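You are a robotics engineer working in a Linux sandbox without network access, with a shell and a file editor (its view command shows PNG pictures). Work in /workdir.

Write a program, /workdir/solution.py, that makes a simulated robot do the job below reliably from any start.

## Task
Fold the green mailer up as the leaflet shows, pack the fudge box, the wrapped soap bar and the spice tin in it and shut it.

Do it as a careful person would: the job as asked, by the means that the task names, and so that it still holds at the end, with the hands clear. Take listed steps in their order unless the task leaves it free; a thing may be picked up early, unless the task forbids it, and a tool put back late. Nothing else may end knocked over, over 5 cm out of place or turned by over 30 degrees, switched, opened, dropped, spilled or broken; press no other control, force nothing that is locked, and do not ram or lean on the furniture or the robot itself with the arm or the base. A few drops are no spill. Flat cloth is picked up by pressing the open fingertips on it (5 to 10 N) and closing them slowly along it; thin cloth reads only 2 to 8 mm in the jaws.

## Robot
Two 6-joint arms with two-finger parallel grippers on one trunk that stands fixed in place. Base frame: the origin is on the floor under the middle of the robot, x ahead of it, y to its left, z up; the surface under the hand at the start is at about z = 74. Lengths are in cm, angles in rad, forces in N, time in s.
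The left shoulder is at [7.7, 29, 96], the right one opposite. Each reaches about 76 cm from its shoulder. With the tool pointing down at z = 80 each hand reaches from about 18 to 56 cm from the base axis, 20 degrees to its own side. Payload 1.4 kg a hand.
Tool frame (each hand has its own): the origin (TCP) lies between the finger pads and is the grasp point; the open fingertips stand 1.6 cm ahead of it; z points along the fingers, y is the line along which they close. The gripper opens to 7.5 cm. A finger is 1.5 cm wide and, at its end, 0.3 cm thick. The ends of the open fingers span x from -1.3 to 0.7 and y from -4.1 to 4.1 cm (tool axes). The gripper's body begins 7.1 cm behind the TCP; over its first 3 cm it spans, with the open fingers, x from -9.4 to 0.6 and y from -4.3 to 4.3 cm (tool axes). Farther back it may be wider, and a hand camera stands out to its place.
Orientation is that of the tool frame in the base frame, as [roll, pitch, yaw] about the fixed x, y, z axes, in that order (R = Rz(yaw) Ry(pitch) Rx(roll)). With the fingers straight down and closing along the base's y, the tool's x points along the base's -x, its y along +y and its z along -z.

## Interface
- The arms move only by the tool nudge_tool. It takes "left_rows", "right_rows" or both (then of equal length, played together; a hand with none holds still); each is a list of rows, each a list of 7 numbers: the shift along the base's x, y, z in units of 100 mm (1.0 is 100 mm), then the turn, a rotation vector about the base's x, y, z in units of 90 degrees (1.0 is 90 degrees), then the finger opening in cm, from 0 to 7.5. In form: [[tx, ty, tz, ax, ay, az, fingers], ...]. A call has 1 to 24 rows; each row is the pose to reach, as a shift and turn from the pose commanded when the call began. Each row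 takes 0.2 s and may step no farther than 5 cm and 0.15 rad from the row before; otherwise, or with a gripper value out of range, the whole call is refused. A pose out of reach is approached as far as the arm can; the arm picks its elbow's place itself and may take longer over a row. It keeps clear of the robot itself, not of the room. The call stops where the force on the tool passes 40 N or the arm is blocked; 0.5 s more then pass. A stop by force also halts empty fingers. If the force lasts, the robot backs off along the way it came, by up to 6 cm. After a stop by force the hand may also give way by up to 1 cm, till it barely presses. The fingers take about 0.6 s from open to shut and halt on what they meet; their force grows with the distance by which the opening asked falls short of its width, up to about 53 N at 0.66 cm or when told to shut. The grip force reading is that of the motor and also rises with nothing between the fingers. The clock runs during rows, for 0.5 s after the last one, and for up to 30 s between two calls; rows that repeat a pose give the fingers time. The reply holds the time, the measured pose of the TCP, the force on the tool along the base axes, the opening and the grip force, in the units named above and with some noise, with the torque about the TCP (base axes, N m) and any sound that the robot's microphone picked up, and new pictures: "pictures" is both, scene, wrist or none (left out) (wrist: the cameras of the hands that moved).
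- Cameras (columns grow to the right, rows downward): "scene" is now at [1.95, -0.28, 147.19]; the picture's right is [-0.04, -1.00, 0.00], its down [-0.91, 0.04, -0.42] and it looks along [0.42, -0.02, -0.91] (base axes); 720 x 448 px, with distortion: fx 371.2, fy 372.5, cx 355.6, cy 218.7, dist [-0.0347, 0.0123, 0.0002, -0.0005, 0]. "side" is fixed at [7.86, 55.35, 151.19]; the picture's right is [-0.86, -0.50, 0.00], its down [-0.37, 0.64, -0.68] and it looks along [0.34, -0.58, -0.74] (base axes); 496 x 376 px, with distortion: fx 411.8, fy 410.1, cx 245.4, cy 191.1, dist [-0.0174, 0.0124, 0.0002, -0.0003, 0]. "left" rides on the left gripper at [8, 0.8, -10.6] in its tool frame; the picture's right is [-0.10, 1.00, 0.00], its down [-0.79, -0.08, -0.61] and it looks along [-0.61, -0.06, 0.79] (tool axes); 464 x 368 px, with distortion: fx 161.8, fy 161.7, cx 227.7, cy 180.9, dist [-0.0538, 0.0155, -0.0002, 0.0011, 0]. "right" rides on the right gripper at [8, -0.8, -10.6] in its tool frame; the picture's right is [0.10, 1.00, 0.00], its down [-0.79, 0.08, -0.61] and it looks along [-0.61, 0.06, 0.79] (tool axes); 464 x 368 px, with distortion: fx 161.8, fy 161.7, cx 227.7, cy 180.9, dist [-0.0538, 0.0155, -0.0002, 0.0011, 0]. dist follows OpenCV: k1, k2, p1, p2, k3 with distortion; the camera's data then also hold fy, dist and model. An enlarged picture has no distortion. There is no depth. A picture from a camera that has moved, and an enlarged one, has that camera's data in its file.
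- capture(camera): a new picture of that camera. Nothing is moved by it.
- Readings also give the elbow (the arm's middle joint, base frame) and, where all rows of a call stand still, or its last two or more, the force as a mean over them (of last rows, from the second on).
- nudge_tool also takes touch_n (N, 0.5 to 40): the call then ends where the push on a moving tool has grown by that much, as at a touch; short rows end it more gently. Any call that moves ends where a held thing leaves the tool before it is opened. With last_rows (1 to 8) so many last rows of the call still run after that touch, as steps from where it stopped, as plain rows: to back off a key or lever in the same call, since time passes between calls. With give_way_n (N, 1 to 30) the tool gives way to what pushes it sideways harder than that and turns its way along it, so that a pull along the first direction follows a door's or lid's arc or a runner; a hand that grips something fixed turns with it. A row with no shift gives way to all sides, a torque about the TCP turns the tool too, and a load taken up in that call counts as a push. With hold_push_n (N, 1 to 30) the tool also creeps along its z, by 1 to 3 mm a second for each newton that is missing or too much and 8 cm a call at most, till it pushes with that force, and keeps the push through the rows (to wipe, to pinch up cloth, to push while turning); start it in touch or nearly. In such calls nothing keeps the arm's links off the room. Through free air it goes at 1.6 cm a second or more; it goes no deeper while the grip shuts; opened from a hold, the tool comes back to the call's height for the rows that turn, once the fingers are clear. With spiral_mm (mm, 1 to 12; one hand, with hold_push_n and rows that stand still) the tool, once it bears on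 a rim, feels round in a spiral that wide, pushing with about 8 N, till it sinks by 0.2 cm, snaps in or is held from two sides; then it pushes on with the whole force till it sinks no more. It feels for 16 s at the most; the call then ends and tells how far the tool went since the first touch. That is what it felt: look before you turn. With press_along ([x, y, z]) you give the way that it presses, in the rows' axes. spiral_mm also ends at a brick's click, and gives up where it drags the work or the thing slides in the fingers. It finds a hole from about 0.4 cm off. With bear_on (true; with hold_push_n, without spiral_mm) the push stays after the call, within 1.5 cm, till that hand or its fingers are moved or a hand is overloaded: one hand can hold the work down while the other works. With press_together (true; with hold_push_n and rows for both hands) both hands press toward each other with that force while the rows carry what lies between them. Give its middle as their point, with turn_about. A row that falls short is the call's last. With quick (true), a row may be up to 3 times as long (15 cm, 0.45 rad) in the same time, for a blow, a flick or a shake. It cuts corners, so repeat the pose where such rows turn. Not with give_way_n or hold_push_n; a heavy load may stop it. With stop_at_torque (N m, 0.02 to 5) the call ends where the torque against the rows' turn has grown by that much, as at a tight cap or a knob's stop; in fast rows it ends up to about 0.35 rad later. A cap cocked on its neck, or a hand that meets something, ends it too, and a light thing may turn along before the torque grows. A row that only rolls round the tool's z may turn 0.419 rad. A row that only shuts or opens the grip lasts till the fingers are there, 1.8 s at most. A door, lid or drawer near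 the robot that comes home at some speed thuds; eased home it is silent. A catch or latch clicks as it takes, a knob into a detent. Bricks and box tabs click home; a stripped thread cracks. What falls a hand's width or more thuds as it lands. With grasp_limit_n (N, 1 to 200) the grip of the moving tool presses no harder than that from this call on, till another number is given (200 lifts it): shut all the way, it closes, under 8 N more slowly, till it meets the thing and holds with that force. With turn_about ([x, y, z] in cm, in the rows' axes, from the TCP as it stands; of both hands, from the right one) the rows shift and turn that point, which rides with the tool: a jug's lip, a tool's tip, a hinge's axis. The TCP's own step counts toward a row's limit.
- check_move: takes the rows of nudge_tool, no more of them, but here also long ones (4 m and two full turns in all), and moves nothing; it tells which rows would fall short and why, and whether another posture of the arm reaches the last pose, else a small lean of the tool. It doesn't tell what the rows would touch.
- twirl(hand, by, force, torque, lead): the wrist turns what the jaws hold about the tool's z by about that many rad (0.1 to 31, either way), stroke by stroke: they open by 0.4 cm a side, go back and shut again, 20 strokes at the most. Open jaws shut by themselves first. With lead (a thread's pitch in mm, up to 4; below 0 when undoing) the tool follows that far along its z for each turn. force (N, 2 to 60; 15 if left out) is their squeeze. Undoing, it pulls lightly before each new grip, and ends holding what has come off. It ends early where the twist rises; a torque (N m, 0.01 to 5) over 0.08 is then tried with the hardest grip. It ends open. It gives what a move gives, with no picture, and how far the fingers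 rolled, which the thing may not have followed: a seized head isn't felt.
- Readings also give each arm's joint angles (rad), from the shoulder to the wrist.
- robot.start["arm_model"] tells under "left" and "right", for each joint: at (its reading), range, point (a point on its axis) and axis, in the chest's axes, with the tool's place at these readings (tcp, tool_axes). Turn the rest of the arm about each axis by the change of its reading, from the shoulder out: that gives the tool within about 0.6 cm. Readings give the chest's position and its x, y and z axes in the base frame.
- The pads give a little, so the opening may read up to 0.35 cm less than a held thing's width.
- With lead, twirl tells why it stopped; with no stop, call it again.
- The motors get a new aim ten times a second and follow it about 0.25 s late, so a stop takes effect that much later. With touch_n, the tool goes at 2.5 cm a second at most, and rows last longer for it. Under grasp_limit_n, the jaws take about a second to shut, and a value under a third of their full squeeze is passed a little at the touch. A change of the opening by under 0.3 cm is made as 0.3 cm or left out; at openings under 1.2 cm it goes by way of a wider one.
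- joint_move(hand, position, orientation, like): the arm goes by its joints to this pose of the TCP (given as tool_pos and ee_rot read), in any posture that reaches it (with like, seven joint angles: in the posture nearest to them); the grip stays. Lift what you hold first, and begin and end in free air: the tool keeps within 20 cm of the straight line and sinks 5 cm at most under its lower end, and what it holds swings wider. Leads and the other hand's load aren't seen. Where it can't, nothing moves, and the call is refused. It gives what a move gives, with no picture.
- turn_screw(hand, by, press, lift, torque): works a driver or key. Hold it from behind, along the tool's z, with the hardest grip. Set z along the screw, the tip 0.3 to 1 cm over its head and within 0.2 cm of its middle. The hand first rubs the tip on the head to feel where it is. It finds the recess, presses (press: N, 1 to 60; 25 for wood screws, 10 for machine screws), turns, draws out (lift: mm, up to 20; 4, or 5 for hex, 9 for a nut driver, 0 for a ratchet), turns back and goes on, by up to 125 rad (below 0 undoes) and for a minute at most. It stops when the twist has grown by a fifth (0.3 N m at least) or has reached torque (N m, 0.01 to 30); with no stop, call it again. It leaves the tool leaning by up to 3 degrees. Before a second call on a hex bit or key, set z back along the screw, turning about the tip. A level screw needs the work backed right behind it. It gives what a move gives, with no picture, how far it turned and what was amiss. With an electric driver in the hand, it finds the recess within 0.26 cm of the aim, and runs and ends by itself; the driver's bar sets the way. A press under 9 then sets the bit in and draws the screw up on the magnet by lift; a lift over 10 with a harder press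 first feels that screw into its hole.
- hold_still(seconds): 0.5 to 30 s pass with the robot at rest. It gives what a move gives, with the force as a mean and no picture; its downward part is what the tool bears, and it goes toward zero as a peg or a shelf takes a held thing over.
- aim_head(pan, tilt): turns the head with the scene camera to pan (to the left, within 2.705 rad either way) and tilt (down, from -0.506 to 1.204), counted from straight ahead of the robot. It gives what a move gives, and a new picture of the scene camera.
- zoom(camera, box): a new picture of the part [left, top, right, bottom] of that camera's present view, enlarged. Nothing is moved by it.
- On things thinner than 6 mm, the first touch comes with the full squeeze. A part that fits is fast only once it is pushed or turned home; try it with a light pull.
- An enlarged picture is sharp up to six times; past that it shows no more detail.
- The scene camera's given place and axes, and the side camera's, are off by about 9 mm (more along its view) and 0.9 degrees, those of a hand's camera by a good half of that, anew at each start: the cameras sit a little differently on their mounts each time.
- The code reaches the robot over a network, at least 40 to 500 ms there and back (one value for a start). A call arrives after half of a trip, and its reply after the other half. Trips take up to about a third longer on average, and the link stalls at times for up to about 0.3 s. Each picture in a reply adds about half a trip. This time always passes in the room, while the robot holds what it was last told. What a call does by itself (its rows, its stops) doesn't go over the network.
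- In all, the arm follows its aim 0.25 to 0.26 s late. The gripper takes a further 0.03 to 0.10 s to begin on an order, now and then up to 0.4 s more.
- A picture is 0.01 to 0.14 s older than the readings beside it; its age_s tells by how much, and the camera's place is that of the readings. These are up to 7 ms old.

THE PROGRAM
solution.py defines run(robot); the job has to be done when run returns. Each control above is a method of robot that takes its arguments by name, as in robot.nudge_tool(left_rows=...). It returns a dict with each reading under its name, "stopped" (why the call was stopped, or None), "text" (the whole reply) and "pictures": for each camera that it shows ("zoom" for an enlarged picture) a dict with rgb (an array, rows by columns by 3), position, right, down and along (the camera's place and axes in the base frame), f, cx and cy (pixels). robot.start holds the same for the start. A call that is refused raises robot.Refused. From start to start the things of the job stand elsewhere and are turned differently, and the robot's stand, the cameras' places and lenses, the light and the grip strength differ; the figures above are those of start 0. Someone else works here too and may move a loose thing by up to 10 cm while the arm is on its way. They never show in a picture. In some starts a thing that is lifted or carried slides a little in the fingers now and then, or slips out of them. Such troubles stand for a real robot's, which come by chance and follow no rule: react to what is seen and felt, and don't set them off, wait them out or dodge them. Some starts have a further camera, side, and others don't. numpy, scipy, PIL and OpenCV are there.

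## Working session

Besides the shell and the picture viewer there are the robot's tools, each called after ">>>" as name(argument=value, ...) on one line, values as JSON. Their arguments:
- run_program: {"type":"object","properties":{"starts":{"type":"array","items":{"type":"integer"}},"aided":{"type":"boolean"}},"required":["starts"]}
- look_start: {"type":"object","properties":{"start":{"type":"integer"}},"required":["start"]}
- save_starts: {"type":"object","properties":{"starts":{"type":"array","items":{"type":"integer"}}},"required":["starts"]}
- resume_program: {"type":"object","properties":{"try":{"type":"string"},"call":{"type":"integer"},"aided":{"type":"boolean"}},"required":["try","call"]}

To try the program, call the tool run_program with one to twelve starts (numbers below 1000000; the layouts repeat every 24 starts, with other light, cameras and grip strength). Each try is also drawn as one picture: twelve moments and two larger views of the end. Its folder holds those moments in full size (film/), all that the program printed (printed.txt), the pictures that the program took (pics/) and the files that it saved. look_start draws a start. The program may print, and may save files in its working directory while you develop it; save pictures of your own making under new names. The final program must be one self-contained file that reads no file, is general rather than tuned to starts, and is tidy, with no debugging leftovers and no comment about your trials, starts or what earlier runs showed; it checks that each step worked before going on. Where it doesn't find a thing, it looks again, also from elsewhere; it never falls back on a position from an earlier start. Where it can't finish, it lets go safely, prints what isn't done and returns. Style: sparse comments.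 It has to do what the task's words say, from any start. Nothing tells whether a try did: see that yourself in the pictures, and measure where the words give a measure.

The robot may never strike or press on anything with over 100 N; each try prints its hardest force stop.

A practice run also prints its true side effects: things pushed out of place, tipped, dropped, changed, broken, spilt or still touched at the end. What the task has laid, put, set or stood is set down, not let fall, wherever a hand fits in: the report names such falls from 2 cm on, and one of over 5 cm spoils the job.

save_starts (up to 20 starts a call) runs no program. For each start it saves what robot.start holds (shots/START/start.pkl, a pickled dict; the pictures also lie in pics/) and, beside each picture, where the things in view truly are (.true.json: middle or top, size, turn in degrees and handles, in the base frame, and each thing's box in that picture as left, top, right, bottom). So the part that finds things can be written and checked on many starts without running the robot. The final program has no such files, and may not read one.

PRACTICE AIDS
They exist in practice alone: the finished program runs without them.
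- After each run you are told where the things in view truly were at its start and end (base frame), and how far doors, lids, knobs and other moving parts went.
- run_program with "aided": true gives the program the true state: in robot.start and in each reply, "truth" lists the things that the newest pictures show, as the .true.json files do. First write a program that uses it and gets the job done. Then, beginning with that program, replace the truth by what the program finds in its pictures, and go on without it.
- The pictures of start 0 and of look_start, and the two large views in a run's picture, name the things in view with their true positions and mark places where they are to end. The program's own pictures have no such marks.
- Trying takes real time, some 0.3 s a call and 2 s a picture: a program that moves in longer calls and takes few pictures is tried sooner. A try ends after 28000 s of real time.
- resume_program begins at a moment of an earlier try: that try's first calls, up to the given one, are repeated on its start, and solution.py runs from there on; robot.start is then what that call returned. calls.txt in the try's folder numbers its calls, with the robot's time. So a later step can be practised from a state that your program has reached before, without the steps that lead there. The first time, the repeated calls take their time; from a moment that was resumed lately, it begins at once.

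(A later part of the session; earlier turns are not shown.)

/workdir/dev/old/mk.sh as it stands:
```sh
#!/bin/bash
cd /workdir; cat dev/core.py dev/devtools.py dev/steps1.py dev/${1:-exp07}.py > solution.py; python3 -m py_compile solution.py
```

```bash
cd /workdir && sed -n 331,600p src/f_job.py; cat dev/x1.py dev/mk.sh
```

```text
        def under(fold, gain=0):
            return under_lid(m, h, fold, gain, 13, ramp(fold, [20, 60], [9, 6.5]))

        beside, clear = under_lid(m, h, start, 0, 13, 16.5, 0.3), under_lid(m, h, 48, 0, 13, 18)
        self.go({h: beside.raised(5)})
        self.one(h, [beside, under(start)], 1.8)
        self.sweep(h, under, start, ((35, 50), (65, 80), (92, 102)))
        self.one(h, [under(85), under(65), under(48), clear, clear.raised(5)], 2.5)
        self.m = m.folded({"back": 50})

    def fold_back(self):
        self.bring(ROOM_WALLED, max(31.5, self.edge + 4.5), max(34.5, self.edge + 6.5))
        h = self.freer_hand()
        self.hold(OTHER[h], (15.6, -1), slant(32, 0), FRONT, 22)
        m, start = self.m, self.m["back"] + 5

        def under(fold, gain=0):
            return under_lid(m, h, fold, gain, ramp(fold, [60, 80, 110, 135], [11, 13, 13, 9.5]), ramp(fold, [20, 70, 120], [10.5, 7, 3]))

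        self.go({h: under_lid(m, h, start, 0, 11, 17, 1)})
        self.sweep(h, under, start, ((75, 90), (105, 120, 135)))
        self.one(h, [on_back_wall(m, h, *args) for args in ((138, 7, 2), (139, 4.6, 3))], 1, 1)
        self.one(h, [on_back_wall(m, h, *args) for args in ((145, 5, 18), (150, 5, 24))], 1, 6)
        self.one(h, [on_back_wall(m, h, 140, 4.8, 4), on_back_wall(m, h, 132, 8, 0), under(115), under(95), under(80),
                     under_lid(m, h, 80, 0, 11, 17)], 2)
        self.m = m.folded({"back": 82})

    def hold_inside(self, h):
        self.bring(ROOM_WALLED, max(37.5, self.edge + 11), max(40.5, self.edge + 13))
        self.hold(h, (6.5, 0.3), *tilted(0, 31), 20)

    def hold_side(self, h):
        self.go({h: astride_side(self.m, h, 8.5, 3.5)})
        self.one(h, [astride_side(self.m, h, *args) for args in ((2.5, 3.5), (2, 1.2), (1.8, 0, 6, -3))], 1.5, 3)
        self.look()

    def leave_sides(self, *hands):
        self.body.fingers(dict.fromkeys(hands, 3))
        self.body.move({h: [astride_side(self.m, h, z, 3) for z in (2.5, 8.5)] for h in hands}, 1.5)

    def fold_ears(self, h):
        self.hold_inside(OTHER[h])
        for wall in ("back", "front"):
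            m, ear = self.m, f"{h} {wall} ear"
            if m[ear] < 70:
                self.approach({h: at_ear(m, h, wall, m[ear], 0, 1.5)}, 4 if wall == "back" else 7)
                self.sweep(h, lambda *args: at_ear(m, h, wall, *args), m[ear], ((20, 45, 70), (90, 115, 135), (150, 160)))
                back = [at_ear(m, h, wall, fold, 0) for fold in (150, 125, 100, 78)]
                self.one(h, back + [back[-1].backed(8)], 2)
                self.m = m.folded({ear: 82})
                self.park(h)
                self.look({ear: 82})

    def push_wing_back(self, h):
        self.hold_side(OTHER[h])
        m = self.m
        way = [m.goal(h, (12.8, v, 12.5), slant(25, 55), FRONT, 0, push * Y) for v, push in ((1, 0), (4.5, 0), (9, 3))]
        self.approach({h: way[0]}, 3)
        self.one(h, way[1:] + way[:1], 1.5)
        self.park(h)
        self.leave_sides(OTHER[h])

    def lift_side(self, h):
        self.hold_inside(OTHER[h])
        m, start = self.m, max(self.m[h + " outer"], 0)
        slope = max(48, start + inner_roll(m, h) + 4)

        def side(fold, least, *args):
            return lifting_side(m, h, max(fold, start), max(least, slope - 48 + min(least, 48)), *args)

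        self.go({h: side(0, 44, 9, 5)})
        self.one(h, [side(0, 46, 5, 4.5), side(0, 48, 2.8, 1.5), side(0, 48, 2.8, 0)], 1.5, 3)
        self.one(h, [side(*args, 2.8, 0, 2) for args in ((10, 50), (30, 60), (50, 70), (70, 82), (92, 92))], 1.5)
        self.one(h, [side(70, 82, 2.8, 0), side(50, 75, 2.8, 0), side(50, 75, 2.8, 4), side(50, 75, 8, 4.5)], 2)
        self.m = m.folded({h + " outer": 43})

    def roll_side(self, h):
        other, first = OTHER[h], not self.latched
        self.hold_inside(other) if first else self.hold_side(other)
        m = self.m
        self.go({h: rolling_side(m, h, 23, 7, 45, 4.5)})
        self.one(h, [rolling_side(m, h, 20.5, 4, 55, 4.5)], 2.5)
        self.one(h, [rolling_side(m, h, *args) for args in (
            (13.6, 4, 55, 4.5, 1.5), (12, 4.6, 42, 4.5, 1.5, 1), (10.6, 4.6, 28, 4.5, 1.5, 2), (10.5, 4.6, 25, 4.5, 0.5, 2))], 1)
        self.m = m.folded({h + " outer": 85, h + " top": 60, h + " inner": 60})
        if first:
            self.release()
            self.stand_wall(other, "front")
            self.free_wall(other, "front")
            self.stand_wall(other, "back")
        for args in ((10.3, 3.8, 10, 4.5, 1, 4), (10.1, 3, 3, 3.8, 0, 4), (10.1, 2.4, 0, 2.5, 0, 3), (10.1, 2.4, 0, 1.3, 0, 2)):
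            self.one(h, [rolling_side(m, h, *args)], 1, 1)
        self.m = m.folded({h + " outer": 90, h + " top": 90, h + " inner": 90})
        if first:
            self.free_wall(other, "back")
            self.park(other)
        self.seat(h)
        self.leave_sides(*([h] if first else HANDS))

    def stand_wall(self, h, wall):
        """Stands a long wall upright by its ear, so that the other ears lie low enough for the inner wall to pass."""
        m, fold = self.m, np.clip(self.m[wall], 55, 88)
        self.approach({h: round_ear(m, h, wall, fold, 4, u=9.9).backed(2)}, 6)
        self.one(h, [round_ear(m, h, wall, fold, 4, u=9.9)], 1.5)
        self.one(h, [round_ear(m, h, wall, fold, grip) for grip in (2, 0)], 1, 4, grasp_limit_n=15)
        self.one(h, [round_ear(m, h, wall, (fold + 92) / 2, 0, 6), round_ear(m, h, wall, 92, 0, 11 if wall == "front" else 16)], 1, 2)

    def free_wall(self, h, wall):
        loose = round_ear(self.m, h, wall, 90, 3)
        self.one(h, [loose.opened(0), loose], 1, 2, grasp_limit_n=200)
        self.one(h, [loose.backed(8)], 2)

    def seat(self, h):
        """Presses the ridge down with the palm and works the jaws till the tabs click into their slots."""
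        arm = self.body.arm[h]
        arm.contact = PALM
        for z, grip, press in [(2.2, 0.6, 0)] + [(2, 1.2, 2), (1.6, 1.2, 12), (1.6, 1.2, 22), (1.6, 0, 24), (1.6, 1.3, 20), (1.8, 0, 3)] * 3:
            arm.grip = grip
            self.one(h, [astride_side(self.m, h, z, grip, press)], 1, 4)
            if "click" in self.body.heard:
                break
        self.one(h, [astride_side(self.m, h, 1.8, 1.2)], 1)
        arm.contact = TIP

    # ------------------------------------------------------------ the goods

    def pack(self, kind, u):
        self.bring(ROOM_BOX, max(38, self.edge + 11), max(42, self.edge + 13))
        self.find_goods()
        found = [good for good in self.goods if good.kind == kind]
        if not found:
            return
        good = min(found, key=lambda good: good.centre[0])
        h, m = "left" if good.centre[1] > 0 else "right", self.m
        self.goods.remove(good)
        foot, width = good.centre * (X + Y) + TABLE * Z, good.size[1]
        axes = [rot(Z, good.turn + turn) for turn in range(0, 360, 30 if kind == "tin" else 180)]
        taking = [round_good(kind, foot, R, 7.5) for R in axes]
        taking = taking[np.argmin(self.awkwardness(h, taking))]
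        self.go({h: taking.raised(7)}, grasp_limit_n=20)
        self.one(h, [taking], 2)
        self.body.settle(h)
        if norm(self.body.arm[h].shortfall) > 0.7 or not self.in_jaws(h, good):
            raise Stopped("the good isn't between the fingers")
        self.body.fingers({h: 0}, 6)
        if abs(self.body.arm[h].width - width + 0.1) > 0.45:
            raise Stopped("the good isn't gripped right")
        tip = -12 * np.sign(u)
        axes = m.R @ rot(Y, tip) @ frame(Z, OUTWARD * SIDE[h] if kind == "tin" else FRONT)
        place = vec(u, 0 if kind == "tin" else 0.4, 0.4 + abs(np.sin(rad(tip))) * width / 2)
        laying = round_good(kind, m.point(place), axes, 0)
        above = laying.shifted(m.R @ vec(8 * np.sin(rad(tip)), -0.8, 8.5))
        self.one(h, [taking.opened(0).raised(6)], 2, carrying=True)
        self.go({h: above}, 4.2, carrying=True)
        self.body.settle(h)
        self.one(h, [laying], 1.2, carrying=True)
        self.body.settle(h)
        self.body.fingers({h: width + 0.7}, grasp_limit_n=200)
        self.one(h, [above.opened(width + 0.7)], 1.5)
        self.unpacked[kind] -= 1
        self.packed.append(kind)

    def in_jaws(self, h, good):
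        self.eyes.wrist(h)
        return True

    # ------------------------------------------------------------ the lid

    def shut_lid(self):
        self.goods, wings = [], [h + " wing" for h in HANDS]
        self.achieve("the wings aren't bent", lambda m: min(m[wing] for wing in wings) > 36,
                     self.bend_wings, expected=dict.fromkeys(wings, 50))
        self.achieve("the flap isn't bent", lambda m: m["flap"] > 56, self.bend_flap, "right", expected={"flap": 70})
        self.achieve("the lid isn't lowered", lambda m: lid_tilt(m) > 18 and min(m[wing] for wing in wings) > 74,
                     self.lower_lid, expected={"lid": 29, **dict.fromkeys(wings, 86)})
        self.achieve("the lid isn't shut", lambda m: lid_tilt(m) > 84, self.tuck_flap, "right",
                     expected={"lid": 90, "flap": 88, **dict.fromkeys(wings, 90)})

    def square_up(self):
        self.bring(ROOM_BOX, max(39, self.edge + 11), max(42, self.edge + 13))
        return self.m

    def bend_wings(self):
        m = self.square_up()

        def wing(h, left, right, grip=0, r=4):
            return round_wing(m, h, max(left if h == "left" else right, m[h + " wing"]), grip, r)

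        self.go({h: wing(h, -20, -20, 6, 9) for h in HANDS})
        self.both(wing, [(-20, -20, 6)], 2.5)
        self.body.fingers(dict.fromkeys(HANDS, 0), 5)
        self.both(wing, [(20, 20), (45, 45), (65, 65), (65, 85), (65, 102), (82, 82), (102, 65), (78, 58), (54, 54)], 1.5)
        self.body.fingers(dict.fromkeys(HANDS, 3))
        self.both(wing, [(52, 52, 3, 10)], 2.5)
        self.m = m.folded({h + " wing": 50 for h in HANDS})

    def bend_flap(self, h):
        m = self.square_up()
        start = max(12, lid_tilt(m) + m["flap"])
        self.go({h: at_flap(m, h, start + 16, 6, 8)})
        self.one(h, [at_flap(m, h, start + 8, 6)], 2.5)
        self.one(h, [at_flap(m, h, start, grip) for grip in (2, 0)], 1, 3)
        self.one(h, [at_flap(m, h, fold, 0, press=5, lid=-fold / 20) for fold in (25, 40, 55, 70, 82) if fold > start or fold > 80], 1.5)
        self.one(h, [at_flap(m, h, fold, grip, s, press, 0, tilt) for fold, grip, s, press, tilt in (
            (82, 2, 2.8, 5, 75), (88, 5, 3.2, 5, 58), (105, 7, 3.4, 6, 45), (122, 7, 3.4, 7, 45), (140, 7, 3.4, 8, 48))], 1.2, 2)
        self.one(h, [at_flap(m, h, fold, 7, s, tilt=45) for fold, s in ((115, 3.4), (85, 3.4), (60, 5), (50, 8))], 2)
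        self.m = m.folded({"flap": 70})

    def lower_lid(self):
        """Sweeps both wings in between loosely held jaws and leads the lid forward with them."""
        m = self.square_up()
        start = lid_tilt(m)

        def lid(h, *args):
            return round_lid(m, h, *args)

        def pull(fold):
            up, inner = panel_axes(Z, FRONT, fold)
            return inner * ramp(fold, [0, 55], [0.3, 1.8]) - 1.5 * up

        self.go({h: lid(h, start, 18, 3, 4.5, 8.5) for h in HANDS})
        self.both(lid, [(start, 14, 3, 4.5)], 2.5)
        self.body.settle(*HANDS)
        self.both(lid, [(start, 11.5, 3, 4.5), (start, 8.7, 2.9, 4.3), (start, 7, 2.6, 3.6), (start, 5.9, 1.95, 2.1)], 1, 1)
        self.both(lid, [(fold, 5.9, 1.95, 2.1, 6.8, pull(fold)) for fold in (12, 25, 40, 52, 60) if fold > start or fold > 55], 1.5, 2)
        self.both(lid, [(50, 5.9, 2.1, 2.3), (38, 6.5, 2.6, 3.8)], 1, 1)
        self.both(lid, [(38, 11, 2.4, 3.8), (35, 18, 2.2, 3.8)], 1.3)
        self.m = m.folded({"lid": 29, **{h + " wing": 86 for h in HANDS}})

    def tuck_flap(self, h):
        """Pinches the flap under over the lid's corner, lowers it behind the front wall and presses the lid home."""
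        m = self.m
        lid = max(lid_tilt(m), 30)
        self.approach({h: over_corner(m, h, lid_tilt(m), m["flap"], 4, 5, 4, least_tilt=15)}, 5)
        for fold, *args in ((lid + 8, 85, 4.1, 5, 1.5, 1, 8), (lid + 12, 104, 4.2, 5, 0.7, 1.5), (46, 118, 4.2, 5, 0, 1.5),
                            (50, 128, 4.1, 5, 0, 2), (60, 128, 3.9, 5.5, 0, 3), (71, 124, 3.6, 6, 0, 4)):
            self.one(h, [over_corner(m, h, max(min(fold, 71), lid), *args)], 1, 1)
        for args in ((73, 6.3, 4, 8, 5.3), (76, 6.5, 5, 3), (86, 7, 7), (93, 7, 12, -3)):
            self.one(h, [on_lid(m, h, *args)], 1, 2)
        self.one(h, [on_lid(m, h, 90, 6.5), on_lid(m, h, 90, 6.5).raised(8)], 2)
        self.m = m.folded({"lid": 90, "flap": 88})


def run(robot):
    job = Job(robot)
    try:
        job.run()
    except (Stuck, Stopped) as why:
        print(f"Not finished: {why}")
        job.let_go()
    else:
        print("The mailer is folded, packed and shut.")

def fine(job, h, tag):
    T = job.body.robot.things; a = job.body.arm[h]; g = lambda n: T[n]["now"] if n in T else np.nan
    O, t, i = g(h + " outer"), g(h + " top"), g(h + " inner")
    u = 9.8 + 6.13 * np.cos(rad(O)) + 0.64 * np.cos(rad(O + t)) + 6.3 * np.cos(rad(O + t + i)); z = 0.15 + 6.13 * np.sin(rad(O)) + 0.64 * np.sin(rad(O + t)) + 6.3 * np.sin(rad(O + t + i))
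    R = a.kin.pose(a.q)[1]
    log(f"FINE {tag}: O{O:.1f} T{t:.1f} I{i:.1f} tab u{u:.2f} z{z:.2f} FE{g(h + ' front ear'):.1f} BE{g(h + ' back ear'):.1f} f{g('front'):.1f} b{g('back'):.1f} g{a.width:.2f} F{job.body.robot.last[h + '_gripper_force']} palm{job.m.local(a.point(PALM), h)} tip{job.m.local(a.point(), h)} roll{np.degrees(np.arcsin(R[2, 1])):.0f}", "CLICK" * ("click" in job.body.heard))
_note = Spy.note
def note(s, r, name):
    _note(s, r, name)
    if "left_gripper_force" in r: s.last = r
Spy.note = note
def seat(self, h):
    arm = self.body.arm[h]; arm.contact = PALM
    self.eyes.close_up(self.m.point(vec((SIDE[h] * 6, -7, 0), (SIDE[h] * 14, 7, 8))), 2)
    for z, grip, press, out, u, limit in PLAN:
        arm.grip = grip
        self.one(h, [self.m.goal(h, vec(u, 3.1, z), *tilted(out, 49), grip, -press * Z)], 1, 6, grasp_limit_n=limit); fine(self, h, (z, grip, press, out, u, limit))
        if "click" in self.body.heard: break
    raise Done()
Job.seat = seat
#!/bin/bash
# mk.sh "python settings": builds the dev solution.py;  mk.sh final: builds the clean one
cd /workdir
if [ "$1" = final ]; then cat src/*.py > solution.py; else
( cat src/*.py; echo "MOCK, USE_TRUTH, GOODS_TRUTH, SPY_ZOOMS, RESUME, LAST = False, False, False, True, None, 99"; echo "$1"; cat dev/harness.py $2 ) > solution.py; fi
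python3 -m py_compile solution.py
```

```bash
cd /workdir && cat dev/harness.py
```

```text
# ================================================================ DEV HARNESS
import pickle, builtins, time, traceback, os
np.set_printoptions(precision=1, suppress=True, linewidth=200)
def log(*a):
    with open("log.txt", "a") as f: builtins.print(*a, file=f)
def print(*a): log("PRINT", *a); builtins.print(*[str(x)[:160] for x in a])
TRUE = {"front wall": "front", "back wall": "back", "lid": "lid"}
for _h in HANDS:
    TRUE.update({f"{_h} outer wall": f"{_h} outer", f"{_h} wall top": f"{_h} top", f"{_h} inner wall": f"{_h} inner",
                 f"{_h} front ear": f"{_h} front ear", f"{_h} back ear": f"{_h} back ear", f"{_h} lid wing": f"{_h} wing"})
GOODS = {"fudge box": "block", "wrapped soap bar": "block", "spice tin": "tin"}
def short(n): return "".join(w[0] for w in n.split()).upper() if " " in n else n
class Spy:
    def __init__(s, robot):
        s.robot = robot; s.start = robot.start; s.Refused = robot.Refused; s.things = {}; s.n = 0; s.t = 0; s.fresh = set(); s.shown = {}; s.job = None; s.G = None; s.pic = None
        s.note(robot.start, "start")
    def note(s, r, name):
        s.t = r.get("t", s.t)
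        for p in (r.get("pictures") or {}).values(): s.pic = p
        for l in r["text"].split("\n"):
            if not re.match(r"(t:|stops so far|left_|right_|chest|head pan|(left|right) joints allow|[0-9.]+ times|taken|$)", l): log(f"  >>[{s.n}]", l[:230])
        s.fresh = set()
        for t in r.get("truth") or []:
            n = t["name"].replace("green mailer ", ""); n = TRUE.get(n, "flap" if "flap" in n else n)
            s.things[n] = t; s.fresh.add(n)
    def derive(s):
        T, F = s.things, s.fresh
        if "green mailer" not in F: return
        c = vec(*T["green mailer"]["centre"]); a = rad(T["green mailer"]["yaw"]); u0 = vec(np.cos(a), np.sin(a), 0)
        vs = [vec(*T[f"{h} {n}"]["axis"]) * -SIDE[h] for h in HANDS for n in ("outer", "top", "inner") if f"{h} {n}" in F]
        us = [(vec(*T[f"{h} outer"]["pivot"]) - c) * SIDE[h] for h in HANDS if f"{h} outer" in F]
        u = unit(sum(us)) if us else u0
        if u0 @ u < 0: u0 = -u0
        if len(us) < 2: u = u0
        u = unit(u + u0)
        tilt = T["green mailer"]["tilt"]
        v = unit(sum(vs)) if vs else np.cross(Z, u) * np.cos(rad(tilt)) - Z * np.sin(rad(tilt)); v = unit(v - u * (u @ v)); w = np.cross(u, v)
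        rock = -np.degrees(np.arcsin(v[2])); o = c + v * 5.65 - np.cross(Z, u) * 5.65
        s.pose = vec(o[0], o[1], (np.degrees(np.arctan2(u[1], u[0])) + 180) % 180 - 90)
        def ang(part, sign):
            d = [vec(*T[f"{h} {part}"]["axis"]) * -SIDE[h] for h in HANDS if f"{h} {part}" in F]
            return np.degrees(np.arctan2(sign * sum(d) @ w, sum(d) @ v)) if d else None
        def put(n, val):
            if n not in F and val is not None: T[n] = dict(now=(val + 60) % 360 - 60); F.add(n)
        put("base", rock if abs(rock) > 1.5 else 0); put("front", ang("front ear", -1)); put("back", ang("back ear", 1))
        l = ang("wing", 1)
        if l is not None and "back" in T: put("lid", l - T["back"]["now"])
    def mapped(s, p, turn=0):
        if s.G is None: return vec(*p), turn
        a, b = s.G; q = b.point(a.local(vec(*p))); return q, turn + b.turn - a.turn
    def truth(s, m):
        s.derive()
        if not hasattr(s, "pose"): return m
        p, turn = s.mapped((*s.pose[:2], TABLE), s.pose[2])
        return m.folded({n: s.things[n]["now"] for n in NAMES if n in s.fresh}).at(p[0], p[1], turn)
    def changes(s):
        s.derive(); out = []
        if "green mailer" in s.fresh:
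            p, turn = s.mapped((*s.pose[:2], TABLE), s.pose[2]); p = vec(p[0], p[1], turn / 4)
            if norm(p - s.shown.get("box", 0)) > 0.35: s.shown["box"] = p; out.append(f"box({p[0]:.1f},{p[1]:.1f},{turn:.0f})")
        for n in NAMES:
            if n in s.fresh and abs(s.things[n]["now"] - s.shown.get(n, 0)) > 2.5: s.shown[n] = s.things[n]["now"]; out.append(f"{short(n)}={s.shown[n]:.0f}")
        for n in GOODS:
            if n in s.fresh and norm(vec(*s.things[n]["centre"]) - s.shown.get(n, 0)) > 0.6:
                s.shown[n] = vec(*s.things[n]["centre"]); out.append(f"{n.split()[-2]}{s.job.m.local(s.mapped(s.shown[n])[0]) if s.job and s.job.m else s.shown[n]}t{s.things[n]['tilt']}")
        return " ".join(out)
    def __getattr__(s, name):
        f = getattr(s.robot, name)
        def call(*a, **k):
            r = f(*a, **k); s.n += 1; s.note(r, name); return r
        return call

_play = Body.play
def logged_play(b, rows, **k):
    try: _play(b, rows, **k)
    finally:
        s = b.robot; m = s.job.m
        if rows and m:
            out = []
            for h in rows:
                a = b.arm[h]
                if norm(a.here.p - parked(h).p) > 4: out.append(f"{h[0]}{m.local(a.point(), h)} d{(m.local(m.origin + a.shortfall, h))} g{a.width:.1f}")
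            ch = s.changes()
            if out or ch: log(f" [{s.n}]", *out, "|", ch)
Body.play = logged_play

_mailer, _goods, _gauge, _wrist = Eyes.mailer, Eyes.goods, Eyes.gauge_arms, Eyes.wrist
STORE = []
def store(kind, view, pic, **k):
    if MOCK: return
    ok, png = cv2.imencode(".png", pic["rgb"])
    with open("views.pkl", "ab") as f: pickle.dump(dict(kind=kind, pic={**pic, "rgb": png}, pose=view.pose, **k), f)
def dev_mailer(e, expected, changed):
    s = e.robot
    if MOCK: return expected
    fresh = set()
    if s.things and SPY_ZOOMS:
        for sgn in (-1, 1):
            e.close_up(expected.point(vec((sgn * 11, -7, 0), (sgn * 22, 14, 14))), 2); fresh |= s.fresh
    view = e.close_up(expected.surface(), 5); pic = s.pic; s.fresh |= fresh
    true = s.truth(expected) if s.things else None
    store("mailer", view, pic, balls=e.balls(), n=s.n, expected=expected.state, changed=list(changed), true=true and true.state, fresh=[n for n in NAMES if n in s.fresh], step=s.step, goods={n: (s.mapped(s.things[n]["centre"], s.things[n]["yaw"])) for n in GOODS if n in s.things})
    m = true
    if not USE_TRUTH:
        t0 = time.process_time(); m = follow(view, expected, changed)
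        if true: log(f"   err{(m.state - true.state)[:3]}", *[f"{short(n)}:{m[n]:.0f}/{true[n]:.0f}" for n in NAMES if n in s.fresh and abs(m[n] - true[n]) > 5 and n[-3:] not in ("top", "ner")], *[f"{h[0]}roll:{inner_roll(m, h):.0f}/{inner_roll(true, h):.0f}" for h in HANDS if abs(inner_roll(m, h) - inner_roll(true, h)) > 7], f"{time.process_time() - t0:.1f}s")
    log(f"LOOK[{s.n}] ({m.x:.1f},{m.y:.1f},{m.turn:.0f})", *[f"{short(n)}={m[n]:.0f}" + ("?" if USE_TRUTH and n not in s.fresh else "") for n in NAMES if abs(m[n]) > 2]); s.changes()
    return m
Eyes.mailer = dev_mailer
def true_goods(s, kind):
    return [Good(kind, *s.mapped(s.things[n]["centre"], s.things[n]["yaw"]), s.things[n]["size"][0]) for n, k in GOODS.items() if k == kind and n in s.things]
def dev_goods(e, kind, count, allowed, floor=0.0):
    s = e.robot
    found = [] if MOCK else _goods(e, kind, count, allowed, floor); true = true_goods(s, kind)
    for g in found:
        t = min(true, key=lambda t: norm(t.centre - g.centre)) if true else g
        log(f"   {kind} {g.centre} turn {g.turn:.0f} contrast {g.contrast:.2f} err {g.centre - t.centre} {(g.turn - t.turn + 90) % 180 - 90 if kind != 'tin' else 0:.0f}")
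    if MOCK or GOODS_TRUTH: return [g for g in true if allowed[tuple(np.round((g.centre[:2] - GRID[0, 0]) / CELL).astype(int))]][:count]
    return found
Eyes.goods = dev_goods
def dev_gauge(e, blank, sights):
    s = e.robot
    new = blank if MOCK else _gauge(e, blank, sights)
    if s.things:
        if not MOCK: e.close_up(new.surface(), 5)
        true = s.truth(new); s.G = (true, new)
        log("gauge", {h: len(v) for h, v in sights.items()}, "frame error", new.state[:3] - true.state[:3], "head", e.fix * vec(1, 1, 1, 57, 57, 57))
    for h, arm in e.body.arm.items():
        if not MOCK: log("  ", h, "residuals", np.round([norm(change_between(pose, nudged(arm.kin.pose(q), e.mount[h]))[:3] * 1) * 10 for q, pose, w in [(q, (p[0] + new.origin - blank.origin, p[1]), w) for q, p, w in sights[h]]], 1), "mm; offsets", np.degrees(arm.nominal.at - arm.kin.at))
    return new
Eyes.gauge_arms = dev_gauge
def dev_wrist(e, h):
    view = _wrist(e, h); s = e.robot
    if s.job.m: store("wrist", view, s.pic, balls=e.balls(), n=s.n, hand=h, step=s.step, tool=e.body.arm[h].kin.pose(e.body.arm[h].q), goods={n: (s.mapped(s.things[n]["centre"], s.things[n]["yaw"])) for n in GOODS if n in s.fresh})
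    return view
Eyes.wrist = dev_wrist

class Done(Exception): pass
_achieve, _size_up = Job.achieve, Job.size_up
def save(job, k):
    s = job.body.robot; job.body.robot = job.eyes.robot = None
    if not MOCK: pickle.dump(dict(job={**vars(job), "body": {**vars(job.body), "arm": {h: {**vars(a), "kin": vars(a.kin), "nominal": vars(a.nominal)} for h, a in job.body.arm.items()}}, "eyes": {k: v for k, v in vars(job.eyes).items() if k not in ("body", "wide")}, "m": job.m.state, "goods": [vars(g) for g in job.goods]}, start={k: ({c: {**p, "rgb": None} for c, p in v.items()} if k == "pictures" else v) for k, v in s.start.items()}, n=s.n, things=s.things, G=s.G and [m.state for m in s.G], wide={**vars(job.eyes.wide), "image": None, "hidden": None}), open(f"ck{k}.pkl", "wb"))
    job.body.robot = job.eyes.robot = s
def dev_achieve(job, what, done, step, *args, **k):
    s = job.body.robot; s.k = getattr(s, "k", 0) + 1 if "k" in vars(s) else 1
    if RESUME and s.k < RESUME[1]: return
    if s.k > LAST: raise Done()
    def logged(*a):
        s.step = step.__name__; save(job, s.k) if not os.path.exists(f"ck{s.k}.pkl") else save(job, f"{s.k}_{s.n}")
        log(f"== {s.k} {step.__name__} {a} call {s.n} t {s.t:.0f}"); s.tried.append(f"{s.k}"); return step(*a)
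    logged.__name__ = step.__name__
    return _achieve(job, what, done, logged, *args, **k)
Job.achieve = dev_achieve
def dev_size_up(job):
    if not RESUME:
        _size_up(job); log("edge", job.edge, "clutter", len(job.clutter))
Job.size_up = dev_size_up
def bare(cls, d):
    o = object.__new__(cls); vars(o).update(d); return o
def run(robot):
    s = Spy(robot); s.step = "size_up"; s.tried = []
    if RESUME:
        ck = pickle.load(open(f"/workdir/runs/{RESUME[0]}/ck{RESUME[2] if len(RESUME) > 2 else RESUME[1]}.pkl", "rb")); s.start, s.n = ck["start"], ck["n"]; s.things = ck["things"] | s.things; s.G = ck["G"] and [Mailer(g) for g in ck["G"]]
    job = s.job = Job(s)
    if RESUME:
        d = ck["job"]; vars(job).update({k: v for k, v in d.items() if k not in ("body", "eyes")}); job.m = Mailer(d["m"]); job.goods = [bare(Good, g) for g in d["goods"]]
        for h, a in d["body"]["arm"].items(): vars(job.body.arm[h]).update({"adrift": True, **a, "kin": bare(Kinematics, a["kin"]), "nominal": bare(Kinematics, a["nominal"])})
        vars(job.eyes).update({**d["eyes"], "robot": s, "wide": bare(View, ck["wide"])})
    try: job.run(); print("FINISHED")
    except Done: print("until here")
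    except (Stuck, Stopped) as why: print("NOT FINISHED", why); job.let_go()
    except Exception: log(traceback.format_exc()); print("CRASH", traceback.format_exc()[-150:])
    print("steps", " ".join(s.tried), f"t {s.t:.0f}")
```

```bash
cd /workdir && ls runs | tail -8; for r in 082 083 084; do echo == $r; grep -h FINE runs/${r}*/log.txt | cut -c1-200; done; grep -n "== 11" -A32 runs/081_start7/log.txt | cut -c1-190
```

```text
078_start2
078_start7
080_start11
080_start7
081_start7
082_start7
083_start7
084_start7
== 082
FINE (2.2, 1.3, 0): O90.4 T52.1 I122.6 tab u8.71 z0.39 FE90.0 BE90.0 f87.7 b88.3 g1.29 F1.2 palm[ 9.6 -4.4  7.3] tilt47 
FINE (2.2, 0.9, 0): O90.5 T56.9 I122.5 tab u9.20 z0.32 FE89.9 BE89.9 f87.7 b88.3 g0.83 F54.4 palm[ 9.8 -4.4  7.2] tilt47 
FINE (1.8, 0.9, 5): O90.5 T57.4 I122.0 tab u9.19 z0.32 FE89.9 BE89.9 f87.7 b88.3 g0.83 F54.1 palm[ 9.8 -4.5  7.1] tilt47 
FINE (1.6, 0.9, 10): O90.5 T57.9 I121.5 tab u9.19 z0.32 FE89.9 BE89.9 f87.7 b88.3 g0.83 F54.5 palm[ 9.8 -4.5  7. ] tilt47 
FINE (1.6, 0.9, 15): O90.4 T58.2 I121.2 tab u9.19 z0.31 FE89.9 BE89.9 f87.7 b88.3 g0.83 F54.0 palm[ 9.8 -4.5  7. ] tilt47 
FINE (1.6, 0.9, 20): O90.4 T58.5 I121.0 tab u9.20 z0.31 FE89.9 BE89.9 f87.7 b88.3 g0.83 F55.1 palm[ 9.9 -4.8  6.6] tilt47 
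FINE (1.6, 0.9, 25): O90.4 T58.8 I120.8 tab u9.21 z0.31 FE89.9 BE89.9 f87.7 b88.3 g0.83 F55.3 palm[10.1 -4.9  6.4] tilt46 
FINE (1.6, 0.6, 25): O90.4 T60.1 I119.5 tab u9.20 z0.30 FE89.9 BE89.9 f87.7 b88.3 g0.85 F24.7 palm[10.  -4.9  6.4] tilt46 
FINE (1.6, 1.0, 25): O90.4 T69.7 I104.8 tab u8.60 z0.22 FE90.1 BE90.0 f87.7 b88.3 g1.31 F29.7 palm[ 9.8 -4.9  6.3] tilt47 
FINE (1.6, 1.3, 25): O90.4 T69.4 I105.6 tab u8.65 z0.22 FE90.2 BE90.1 f87.7 b88.3 g1.36 F5.2 palm[ 9.9 -4.9  6.3] tilt47 
FINE (1.6, 0.9, 25): O90.4 T68.9 I109.1 tab u8.98 z0.21 FE91.0 BE91.0 f87.7 b88.3 g1.01 F25.1 palm[ 9.9 -4.8  6.4] tilt47 
FINE (1.6, 0.9, 30): O90.4 T68.8 I109.6 tab u9.03 z0.21 FE90.9 BE90.9 f87.7 b88.3 g0.99 F23.1 palm[10.  -4.9  6.3] tilt47 
== 083
FINE (2.2, 1.3, 0, 0, 9.55): O90.4 T53.5 I122.4 tab u8.83 z0.37 FE90.0 BE90.0 f87.7 b88.1 g1.17 F2.7 palm[ 9.5 -4.5  7.3] tip[9.4 2.4 1.8] roll0 
FINE (2.2, 1.3, 0, -5, 9.7): O90.4 T56.4 I121.4 tab u9.02 z0.33 FE90.0 BE90.0 f87.7 b88.1 g1.20 F3.5 palm[ 9.2 -4.5  7.2] tip[9.5 2.3 1.8] roll5 
FINE (2.2, 1.3, 0, -9, 9.85): O90.4 T59.5 I120.0 tab u9.19 z0.30 FE90.0 BE90.0 f87.7 b88.2 g1.31 F10.0 palm[ 8.9 -4.4  7.2] tip[9.5 2.4 1.8] roll8 
FINE (2.2, 1.3, 0, -13, 10.0): O90.5 T58.5 I120.9 tab u9.19 z0.31 FE90.0 BE90.0 f87.7 b88.2 g1.20 F54.8 palm[ 8.4 -4.   7.5] tip[9.1 2.8 2.1] roll8 
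FINE (1.8, 1.3, 5, -13, 10): O90.5 T59.3 I120.2 tab u9.19 z0.30 FE90.0 BE90.0 f87.7 b88.2 g1.22 F56.1 palm[ 8.3 -4.   7.2] tip[9.  2.9 1.8] roll8 
FINE (1.6, 1.3, 10, -13, 10): O90.5 T59.5 I120.0 tab u9.19 z0.30 FE90.0 BE90.0 f87.7 b88.2 g1.24 F56.4 palm[ 8.2 -4.   7.1] tip[8.9 2.8 1.7] roll8 
FINE (1.6, 1.3, 15, -13, 10): O90.5 T59.4 I120.1 tab u9.19 z0.30 FE90.0 BE90.0 f87.7 b88.2 g1.22 F56.4 palm[ 8.2 -4.   7. ] tip[8.9 2.8 1.6] roll8 
FINE (1.6, 1.3, 20, -13, 10): O90.5 T59.4 I120.2 tab u9.20 z0.30 FE90.0 BE90.0 f87.7 b88.2 g1.22 F56.1 palm[ 8.3 -4.1  6.7] tip[9.  2.6 1.2] roll8 
FINE (1.6, 1.3, 25, -13, 10): O90.5 T59.3 I120.2 tab u9.19 z0.30 FE90.0 BE90.0 f87.7 b88.2 g1.22 F55.7 palm[ 8.4 -4.2  6.6] tip[9.  2.5 1.1] roll8 
FINE (1.6, 1.3, 25, -18, 10.2): O90.4 T68.3 I111.7 tab u9.20 z0.21 FE90.0 BE90.0 f88.3 b88.2 g1.77 F43.3 palm[ 8.  -4.2  6.4] tip[9.2 2.6 1. ] roll14 
== 084
FINE (2.2, 2.6, 0, -13, 10, 200): O90.4 T44.8 I125.4 tab u8.27 z0.52 FE90.0 BE90.0 f87.7 b88.3 g2.67 F0.2 palm[ 8.4 -3.9  7.4] tip[9.4 3.  2.2] roll12 
FINE (2.2, 0, 0, -13, 10, 6): O90.5 T50.3 I124.5 tab u8.73 z0.41 FE90.0 BE90.1 f87.7 b88.3 g2.07 F7.6 palm[ 8.5 -3.9  7.4] tip[9.5 3.1 2.2] roll13 
FINE (2.2, 0, 0, -13, 10, 6): O90.4 T53.3 I122.6 tab u8.83 z0.37 FE90.0 BE90.0 f87.7 b88.3 g2.00 F4.5 palm[ 8.5 -3.9  7.4] tip[9.6 3.1 2.2] roll13 
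FINE (1.8, 0, 5, -13, 10, 6): O90.5 T58.4 I120.9 tab u9.18 z0.31 FE90.0 BE90.0 f87.7 b88.3 g1.79 F6.6 palm[ 8.6 -3.8  7.1] tip[9.8 3.2 2. ] roll13 
FINE (1.6, 0, 10, -13, 10, 6): O90.4 T60.3 I119.2 tab u9.19 z0.29 FE90.0 BE90.0 f87.7 b88.3 g1.82 F7.0 palm[ 8.6 -3.8  6.9] tip[9.8 3.2 1.9] roll13 
FINE (1.6, 0, 15, -13, 10, 6): O90.4 T60.9 I118.7 tab u9.20 z0.29 FE90.0 BE90.0 f88.3 b88.3 g1.82 F7.6 palm[ 8.6 -3.9  6.9] tip[9.8 3.1 1.8] roll13 
FINE (1.6, 0, 20, -13, 10, 6): O90.4 T62.3 I117.4 tab u9.20 z0.27 FE90.0 BE90.0 f88.3 b88.3 g1.82 F7.5 palm[ 8.5 -3.9  6.8] tip[9.8 3.1 1.7] roll13 
FINE (1.6, 0, 25, -13, 10, 6): O90.4 T64.0 I115.8 tab u9.20 z0.26 FE90.0 BE90.0 f88.3 b88.3 g1.82 F7.9 palm[ 8.7 -4.1  6.6] tip[9.9 2.9 1.6] roll14 
FINE (1.6, 0, 25, -13, 10, 3): O90.4 T64.6 I115.2 tab u9.20 z0.25 FE90.0 BE90.0 f88.3 b88.3 g1.84 F6.0 palm[ 8.7 -4.1  6.6] tip[9.9 3.  1.6] roll14 
FINE (1.6, 0, 25, -13, 10, 10): O90.4 T65.2 I114.7 tab u9.21 z0.24 FE90.0 BE90.0 f88.3 b88.3 g1.84 F6.7 palm[ 8.7 -4.1  6.6] tip[9.9 3.  1.6] roll14 
25:== 11 roll_side ('right',) call 345 t 606
26- [346] l[ 6.4 -5.   8.6] d[0.1 0.1 0.3] g0.0 | 
27- [347] l[ 6.5 -1.1  1.7] d[-0.   0.4  0.3] g0.0 | 
28- [348] l[ 6.4 -0.4  0.2] d[0.1 0.7 0.1] g0.0 | 
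29-LOOK[351] (39.3,0.7,-2) front=63 back=64 LO=43 LI=24 LFE=94 LBE=85 LW=17 RO=43? RI=23? RFE=93 RBE=84
30- [352] r[21.4  2.   8.6] d[ 0.   0.1 -0. ] g4.6 | 
31- [353] r[19.4  1.4  5.7] d[-0.2  0.1  0.2] g4.6 | 
32- [354] r[7.8 3.2 6.2] d[ 0.7 -0.1 -0.6] g4.6 | RO=100 RT=11 RI=71 RFE=116 RBE=115
33- [355] l[ 6.4 -4.6  8.8] d[ 0.1 -0.3  0. ] g0.0 | RI=78 RFE=107 RBE=106
34- [356] l[ 9.9 -6.2  9.1] d[ 0.  -1.3  0.1] g4.0 | 
35- [357] l[10.  -4.   4.2] d[-0.1  0.3  0.3] g4.0 | 
36- [358] l[ 9.9 -2.8  2.7] d[0.  0.2 0.2] g4.0 | RO=97
37- [359] l[ 9.4 -2.4  3. ] d[ 0.3 -0.1 -0.1] g0.2 | LFE=90
38- [360] l[ 9.6 -1.4  0.8] d[0.1 0.  0.3] g0.2 | front=92 RO=91 RI=87 RFE=100 RBE=91
39- [361] l[ 9.4 -1.3  1.1] d[ 0.3 -0.2  0.2] g3.0 | box(39.4,1.5,-2) front=79 LO=36 RO=84 RI=93 RFE=94 RBE=86
40- [362] l[ 9.7 -3.8  8.8] d[ 0.  -0.3 -0. ] g3.0 | 
41- [363] l[ 9.8  1.4 10.2] d[ 0.1 -0.1 -0.1] g4.0 | 
42- [364] l[9.7 3.  4.3] d[0.2 0.3 0.2] g4.0 | 
43- [365] l[9.7 3.7 2.5] d[0.2 0.4 0.1] g4.0 | 
44- [366] l[9.4 4.1 2.8] d[ 0.3 -0.1 -0.2] g0.2 | box(39.3,0.8,-3) LBE=91 RO=87
45- [367] l[9.5 2.5 1.3] d[0.2 0.4 0.1] g0.2 | back=91 RBE=89
46- [368] r[8.  2.3 3.4] d[0.  0.8 0.8] g4.6 | box(39.1,1.0,-5) lid=-3 RI=124 RFE=90
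47- [369] r[8.1 2.3 2.5] d[0.1 0.8 0.6] g3.8 | RO=90 RT=14 RI=131
48-  >>[370] stopped in row 2 (right hand): the held thing left the tool; the commanded pose is now the measured one
49- [371] r[8.7 2.7 2.3] d[0.1 0.4 0.1] g2.4 | RT=38 RI=124
50-  >>[372] stopped in row 2 (right hand): the held thing left the tool; the commanded pose is now the measured one
51- [373] r[9.4 3.  2.3] d[0.1 0.1 0.1] g1.2 | box(39.3,0.9,-3) RT=53
52- [374] l[9.4 2.7 1.5] d[ 0.3  0.3 -0. ] g3.0 | LO=32 LBE=86
53- [375] l[ 9.7 -2.3  7.4] d[0.  0.2 0.4] g3.0 | box(39.0,0.9,-2) LW=12 RI=121
54- [376] | RT=56
55- [378] r[9.5 2.9 2.2] d[0.  0.2 0. ] g0.8 | box(38.7,0.8,-1)
56- [379] r[9.5 3.  2. ] d[0.  0.1 0. ] g1.1 | back=88
57- [380] r[9.6 3.  1.8] d[-0.1  0.1 -0.2] g1.1 | RT=61 RI=117
```

```bash
cd /workdir && grep -n "== 11" -A110 runs/081_start7/log.txt | sed -n 33,111p | cut -c1-170; ls runs/084_start7/pics | head; ls runs/084_start7/film | head -20
```

```text
57- [380] r[9.6 3.  1.8] d[-0.1  0.1 -0.2] g1.1 | RT=61 RI=117
58- [381] r[10.   2.6  1.2] d[-0.5  0.5  0.4] g1.0 | front=82 RT=68 RI=110
59- [382] r[10.1  2.5  1. ] d[-0.6  0.6  0.6] g0.8 | 
60-  >>[383] heard: click, click
61- [383] r[9.7 2.8 1.5] d[-0.1  0.3  0.1] g1.3 | RT=80 RI=99
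62- [384] r[9.4 3.1 1.9] d[ 0.1 -0.  -0.1] g1.3 | box(38.7,0.7,1) front=87
63- [385] r[9.4 3.1 1.9] d[ 0.1 -0.  -0.1] g3.0 | box(38.4,0.0,2)
64- [386] r[ 9.6 -3.6  8.4] d[-0.  -0.2  0.1] g3.0 | 
65- [387] | LO=35
66-LOOK[391] (38.3,0.0,2) front=88 back=88 LO=35 LI=24 LFE=90 LBE=85 LW=12 RO=90 RT=81 RI=98 RFE=90 RBE=89?
67-== 12 push_wing_back ('left',) call 391 t 699
68- [392] r[ 9.5 -3.8  8.4] d[ 0.  -0.   0.1] g3.6 | 
69- [393] r[9.1 3.3 2.2] d[ 0.4 -0.2 -0.4] g0.8 | box(39.0,0.5,3)
70-LOOK[396] (39.0,0.5,3) front=88 back=88 LO=35? LI=24? LFE=90 LBE=85 LW=12? RO=90 RT=82 RI=98 RFE=90 RBE=90
71- [397] l[13.6 -1.3 14.3] d[-0.  -0.  -0.2] g0.0 | 
72- [398] l[12.8  0.5 11.9] d[0.  0.5 0.6] g0.0 | 
73- [399] l[12.8  1.1 12.5] d[ 0.  -0.1 -0. ] g0.0 | LW=-3
74- [401] r[9.9 2.2 1.6] d[0.2 0.1 0.2] g3.0 | RT=84 RI=96
75- [402] r[ 9.5 -3.7  8.5] d[ 0.1 -0.1 -0. ] g3.0 | 
76-LOOK[406] (39.0,0.5,3) front=88 back=88 LO=35 LI=24 LFE=90 LBE=85 LW=-3 RO=90 RT=84 RI=96 RFE=90 RBE=90?
77-== 13 roll_side ('left',) call 406 t 732
78- [407] r[10.  -4.1  8. ] d[-0.4  0.3  0.5] g3.5 | 
79- [408] r[8.9 3.4 2.5] d[ 0.7 -0.3 -0.7] g0.9 | box(39.9,1.2,4)
80-LOOK[411] (39.9,1.2,4) front=88 back=88 LO=35? LI=24? LFE=90 LBE=85 LW=-3? RO=90 RT=84 RI=97 RFE=90 RBE=90
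81- [412] l[21.5  1.6  8.3] d[-0.1  0.5  0.3] g4.5 | 
82- [413] l[19.4  1.3  5.7] d[-0.2  0.2  0.2] g4.5 | 
83- [414] l[7.7 3.2 6.2] d[ 0.8 -0.1 -0.7] g4.5 | box(40.9,0.5,-0) LO=90 LT=20 LI=71 LBE=90
84- [415] l[7.9 2.6 3.6] d[0.2 0.5 0.5] g4.5 | LO=86 LI=118
85- [416] l[8.3 2.2 2. ] d[-0.1  0.9  1.1] g3.9 | LO=90 LT=17 LI=137
86-  >>[417] stopped in row 2 (left hand): the held thing left the tool; the commanded pose is now the measured one
87- [418] l[8.4 2.3 1.9] d[0.4 0.8 0.5] g2.5 | LT=27 LI=133
88-  >>[419] stopped in row 2 (left hand): the held thing left the tool; the commanded pose is now the measured one
89- [420] l[9.  2.4 1.8] d[0.4 0.7 0.6] g1.3 | box(40.9,0.8,1) LT=52 LI=123
90- [421] l[9.3 2.5 1.8] d[0.3 0.6 0.4] g0.8 | LT=57
91- [422] l[9.1 2.5 1.7] d[0.4 0.6 0.3] g1.3 | 
92- [423] l[9.3 2.2 1.2] d[0.3 0.9 0.4] g1.0 | LT=69 LI=111
93- [424] l[9.2 1.9 0.9] d[0.3 1.2 0.7] g1.3 | LI=107
94- [425] l[9.4 1.8 0.7] d[0.1 1.3 0.9] g0.8 | LT=73
95- [426] l[9.1 2.  1. ] d[0.4 1.1 0.6] g1.3 | LT=69
96- [427] l[9.3 2.4 1.4] d[0.2 0.7 0.4] g0.8 | LI=110
97- [428] l[9.4 2.3 1.4] d[0.2 0.8 0.6] g1.2 | 
98- [429] l[9.4 2.2 1.1] d[0.2 0.9 0.5] g1.2 | 
99- [430] l[9.5 1.8 0.7] d[0.  1.3 0.9] g1.2 | 
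100- [431] l[9.5 1.7 0.5] d[0.  1.4 1.1] g0.8 | LT=72
101- [432] l[9.2 2.  1. ] d[0.3 1.1 0.6] g1.3 | 
102- [433] l[9.3 2.4 1.4] d[0.3 0.7 0.4] g0.8 | LT=69
103- [434] l[9.3 2.3 1.4] d[0.2 0.8 0.6] g1.2 | 
104- [435] l[9.4 2.2 1.2] d[0.2 0.9 0.4] g1.2 | 
105- [436] l[9.5 1.9 0.8] d[0.1 1.2 0.8] g1.2 | 
106- [437] l[9.7 1.7 0.5] d[-0.1  1.4  1.1] g0.8 | LI=112
107- [438] l[9.2 2.  1. ] d[0.3 1.1 0.6] g1.4 | LI=109
108- [439] l[9.4 2.4 1.4] d[0.2 0.7 0.4] g0.8 | LI=112
109- [440] l[9.4 2.4 1.4] d[0.1 0.7 0.4] g1.2 | LT=64
110- [441] l[9.4 2.3 1.4] d[0.1 0.8 0.4] g3.1 r[10.2  2.1  1.7] d[ 0.  -0.1  0.1] g3.0 | box(40.9,1.3,-0) LT=58 LI=109 RI=93
111- [442] l[ 9.9 -3.9  8.3] d[-0.3  0.1  0.2] g2.8 r[ 9.7 -4.   8.3] d[-0.1  0.2  0.2] g3.0 | box(36.1,3.4,9) LT=49 LI=104
112- [443] | box(23.0,30.7,1) base=45 LT=60 LI=120
113-LOOK[448] (22.6,30.5,-0) base=45 front=88 back=88 LO=90 LT=60 LI=120 LFE=90 LBE=90 LW=-3 RO=90? RT=86 RI=93 RFE=90? RBE=90?
114-== 14 pack ('block', 5.4) call 448 t 815
115-  >>[449] heard: thud
116-  >>[450] right hand out of reach, approached as far as the arm can: row 18 (row 18: joint 4 at its end (1 is at the shoulder); short by 1.4 cm and 0.017 rad)
117- [450] l[ 8.3  9.6 14.3] d[  1.3 -13.4  -5.8] g3.5 r[12.   5.  15.4] d[0. 0. 0.] g3.5 | box(21.0,41.0,-16) base=82 LO=51 LT=38 LI=75 LBE=85
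118-PRINT pack was stopped: out of reach
119- [451] l[ 7.3  7.1 19.4] d[ 1.   2.4 -5.1] g5.2 | lid=-0
120- [452] l[ 7.4  2.9 26.6] d[ 1.1  2.2 -5.7] g5.2 | 
121- [453] l[ 7.7  8.  29. ] d[ 0.5  1.5 -5.7] g5.2 | 
122- [454] r[12.2  4.8 15.2] d[0.1 0.  0.2] g5.0 | 
123-  >>[455] left hand out of reach, approached as far as the arm can: row 12 (row 12: joint 4 at its end (1 is at the shoulder); short by 0.3 cm and 0.052 rad)
124- [455] l[ 8.1  5.1 27.6] d[-0.  0.  0.] g2.0 r[52.9 18.7 21.6] d[ 17.6 -14.    0.8] g2.0 | 
125-PRINT NOT FINISHED out of reach
126- [456] l[ 8.1  5.1 27.6] d[-0. -0. -0.] g3.5 | 
127-  >>[457] right hand out of reach, approached as far as the arm can: row 4 (row 4: joint 4 at its end (1 is at the shoulder); short by 0.7 cm and 0.0 rad)
128- [457] r[49.4 22.6 22.2] d[0. 0. 0.] g1.0 | 
129- [458] r[48.2 27.2 31.3] d[ 0.6 -0.5  0.4] g3.5 | 
130- [459] r[48.8 31.7 31.6] d[ 0.5 -0.1  0.6] g3.5 | 
131-PRINT steps 8 9 11 12 13 14 t 848
460_zoom.json
460_zoom.png
463_zoom.json
463_zoom.png
464_zoom.json
464_zoom.png
465_zoom.json
465_zoom.png
474_zoom.json
474_zoom.png
00_732s.png
01_732s.png
02_732s.png
03_771s.png
04_771s.png
05_771s.png
06_771s.png
07_771s.png
08_771s.png
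09_785s.png
10_785s.png
11_785s.png
```

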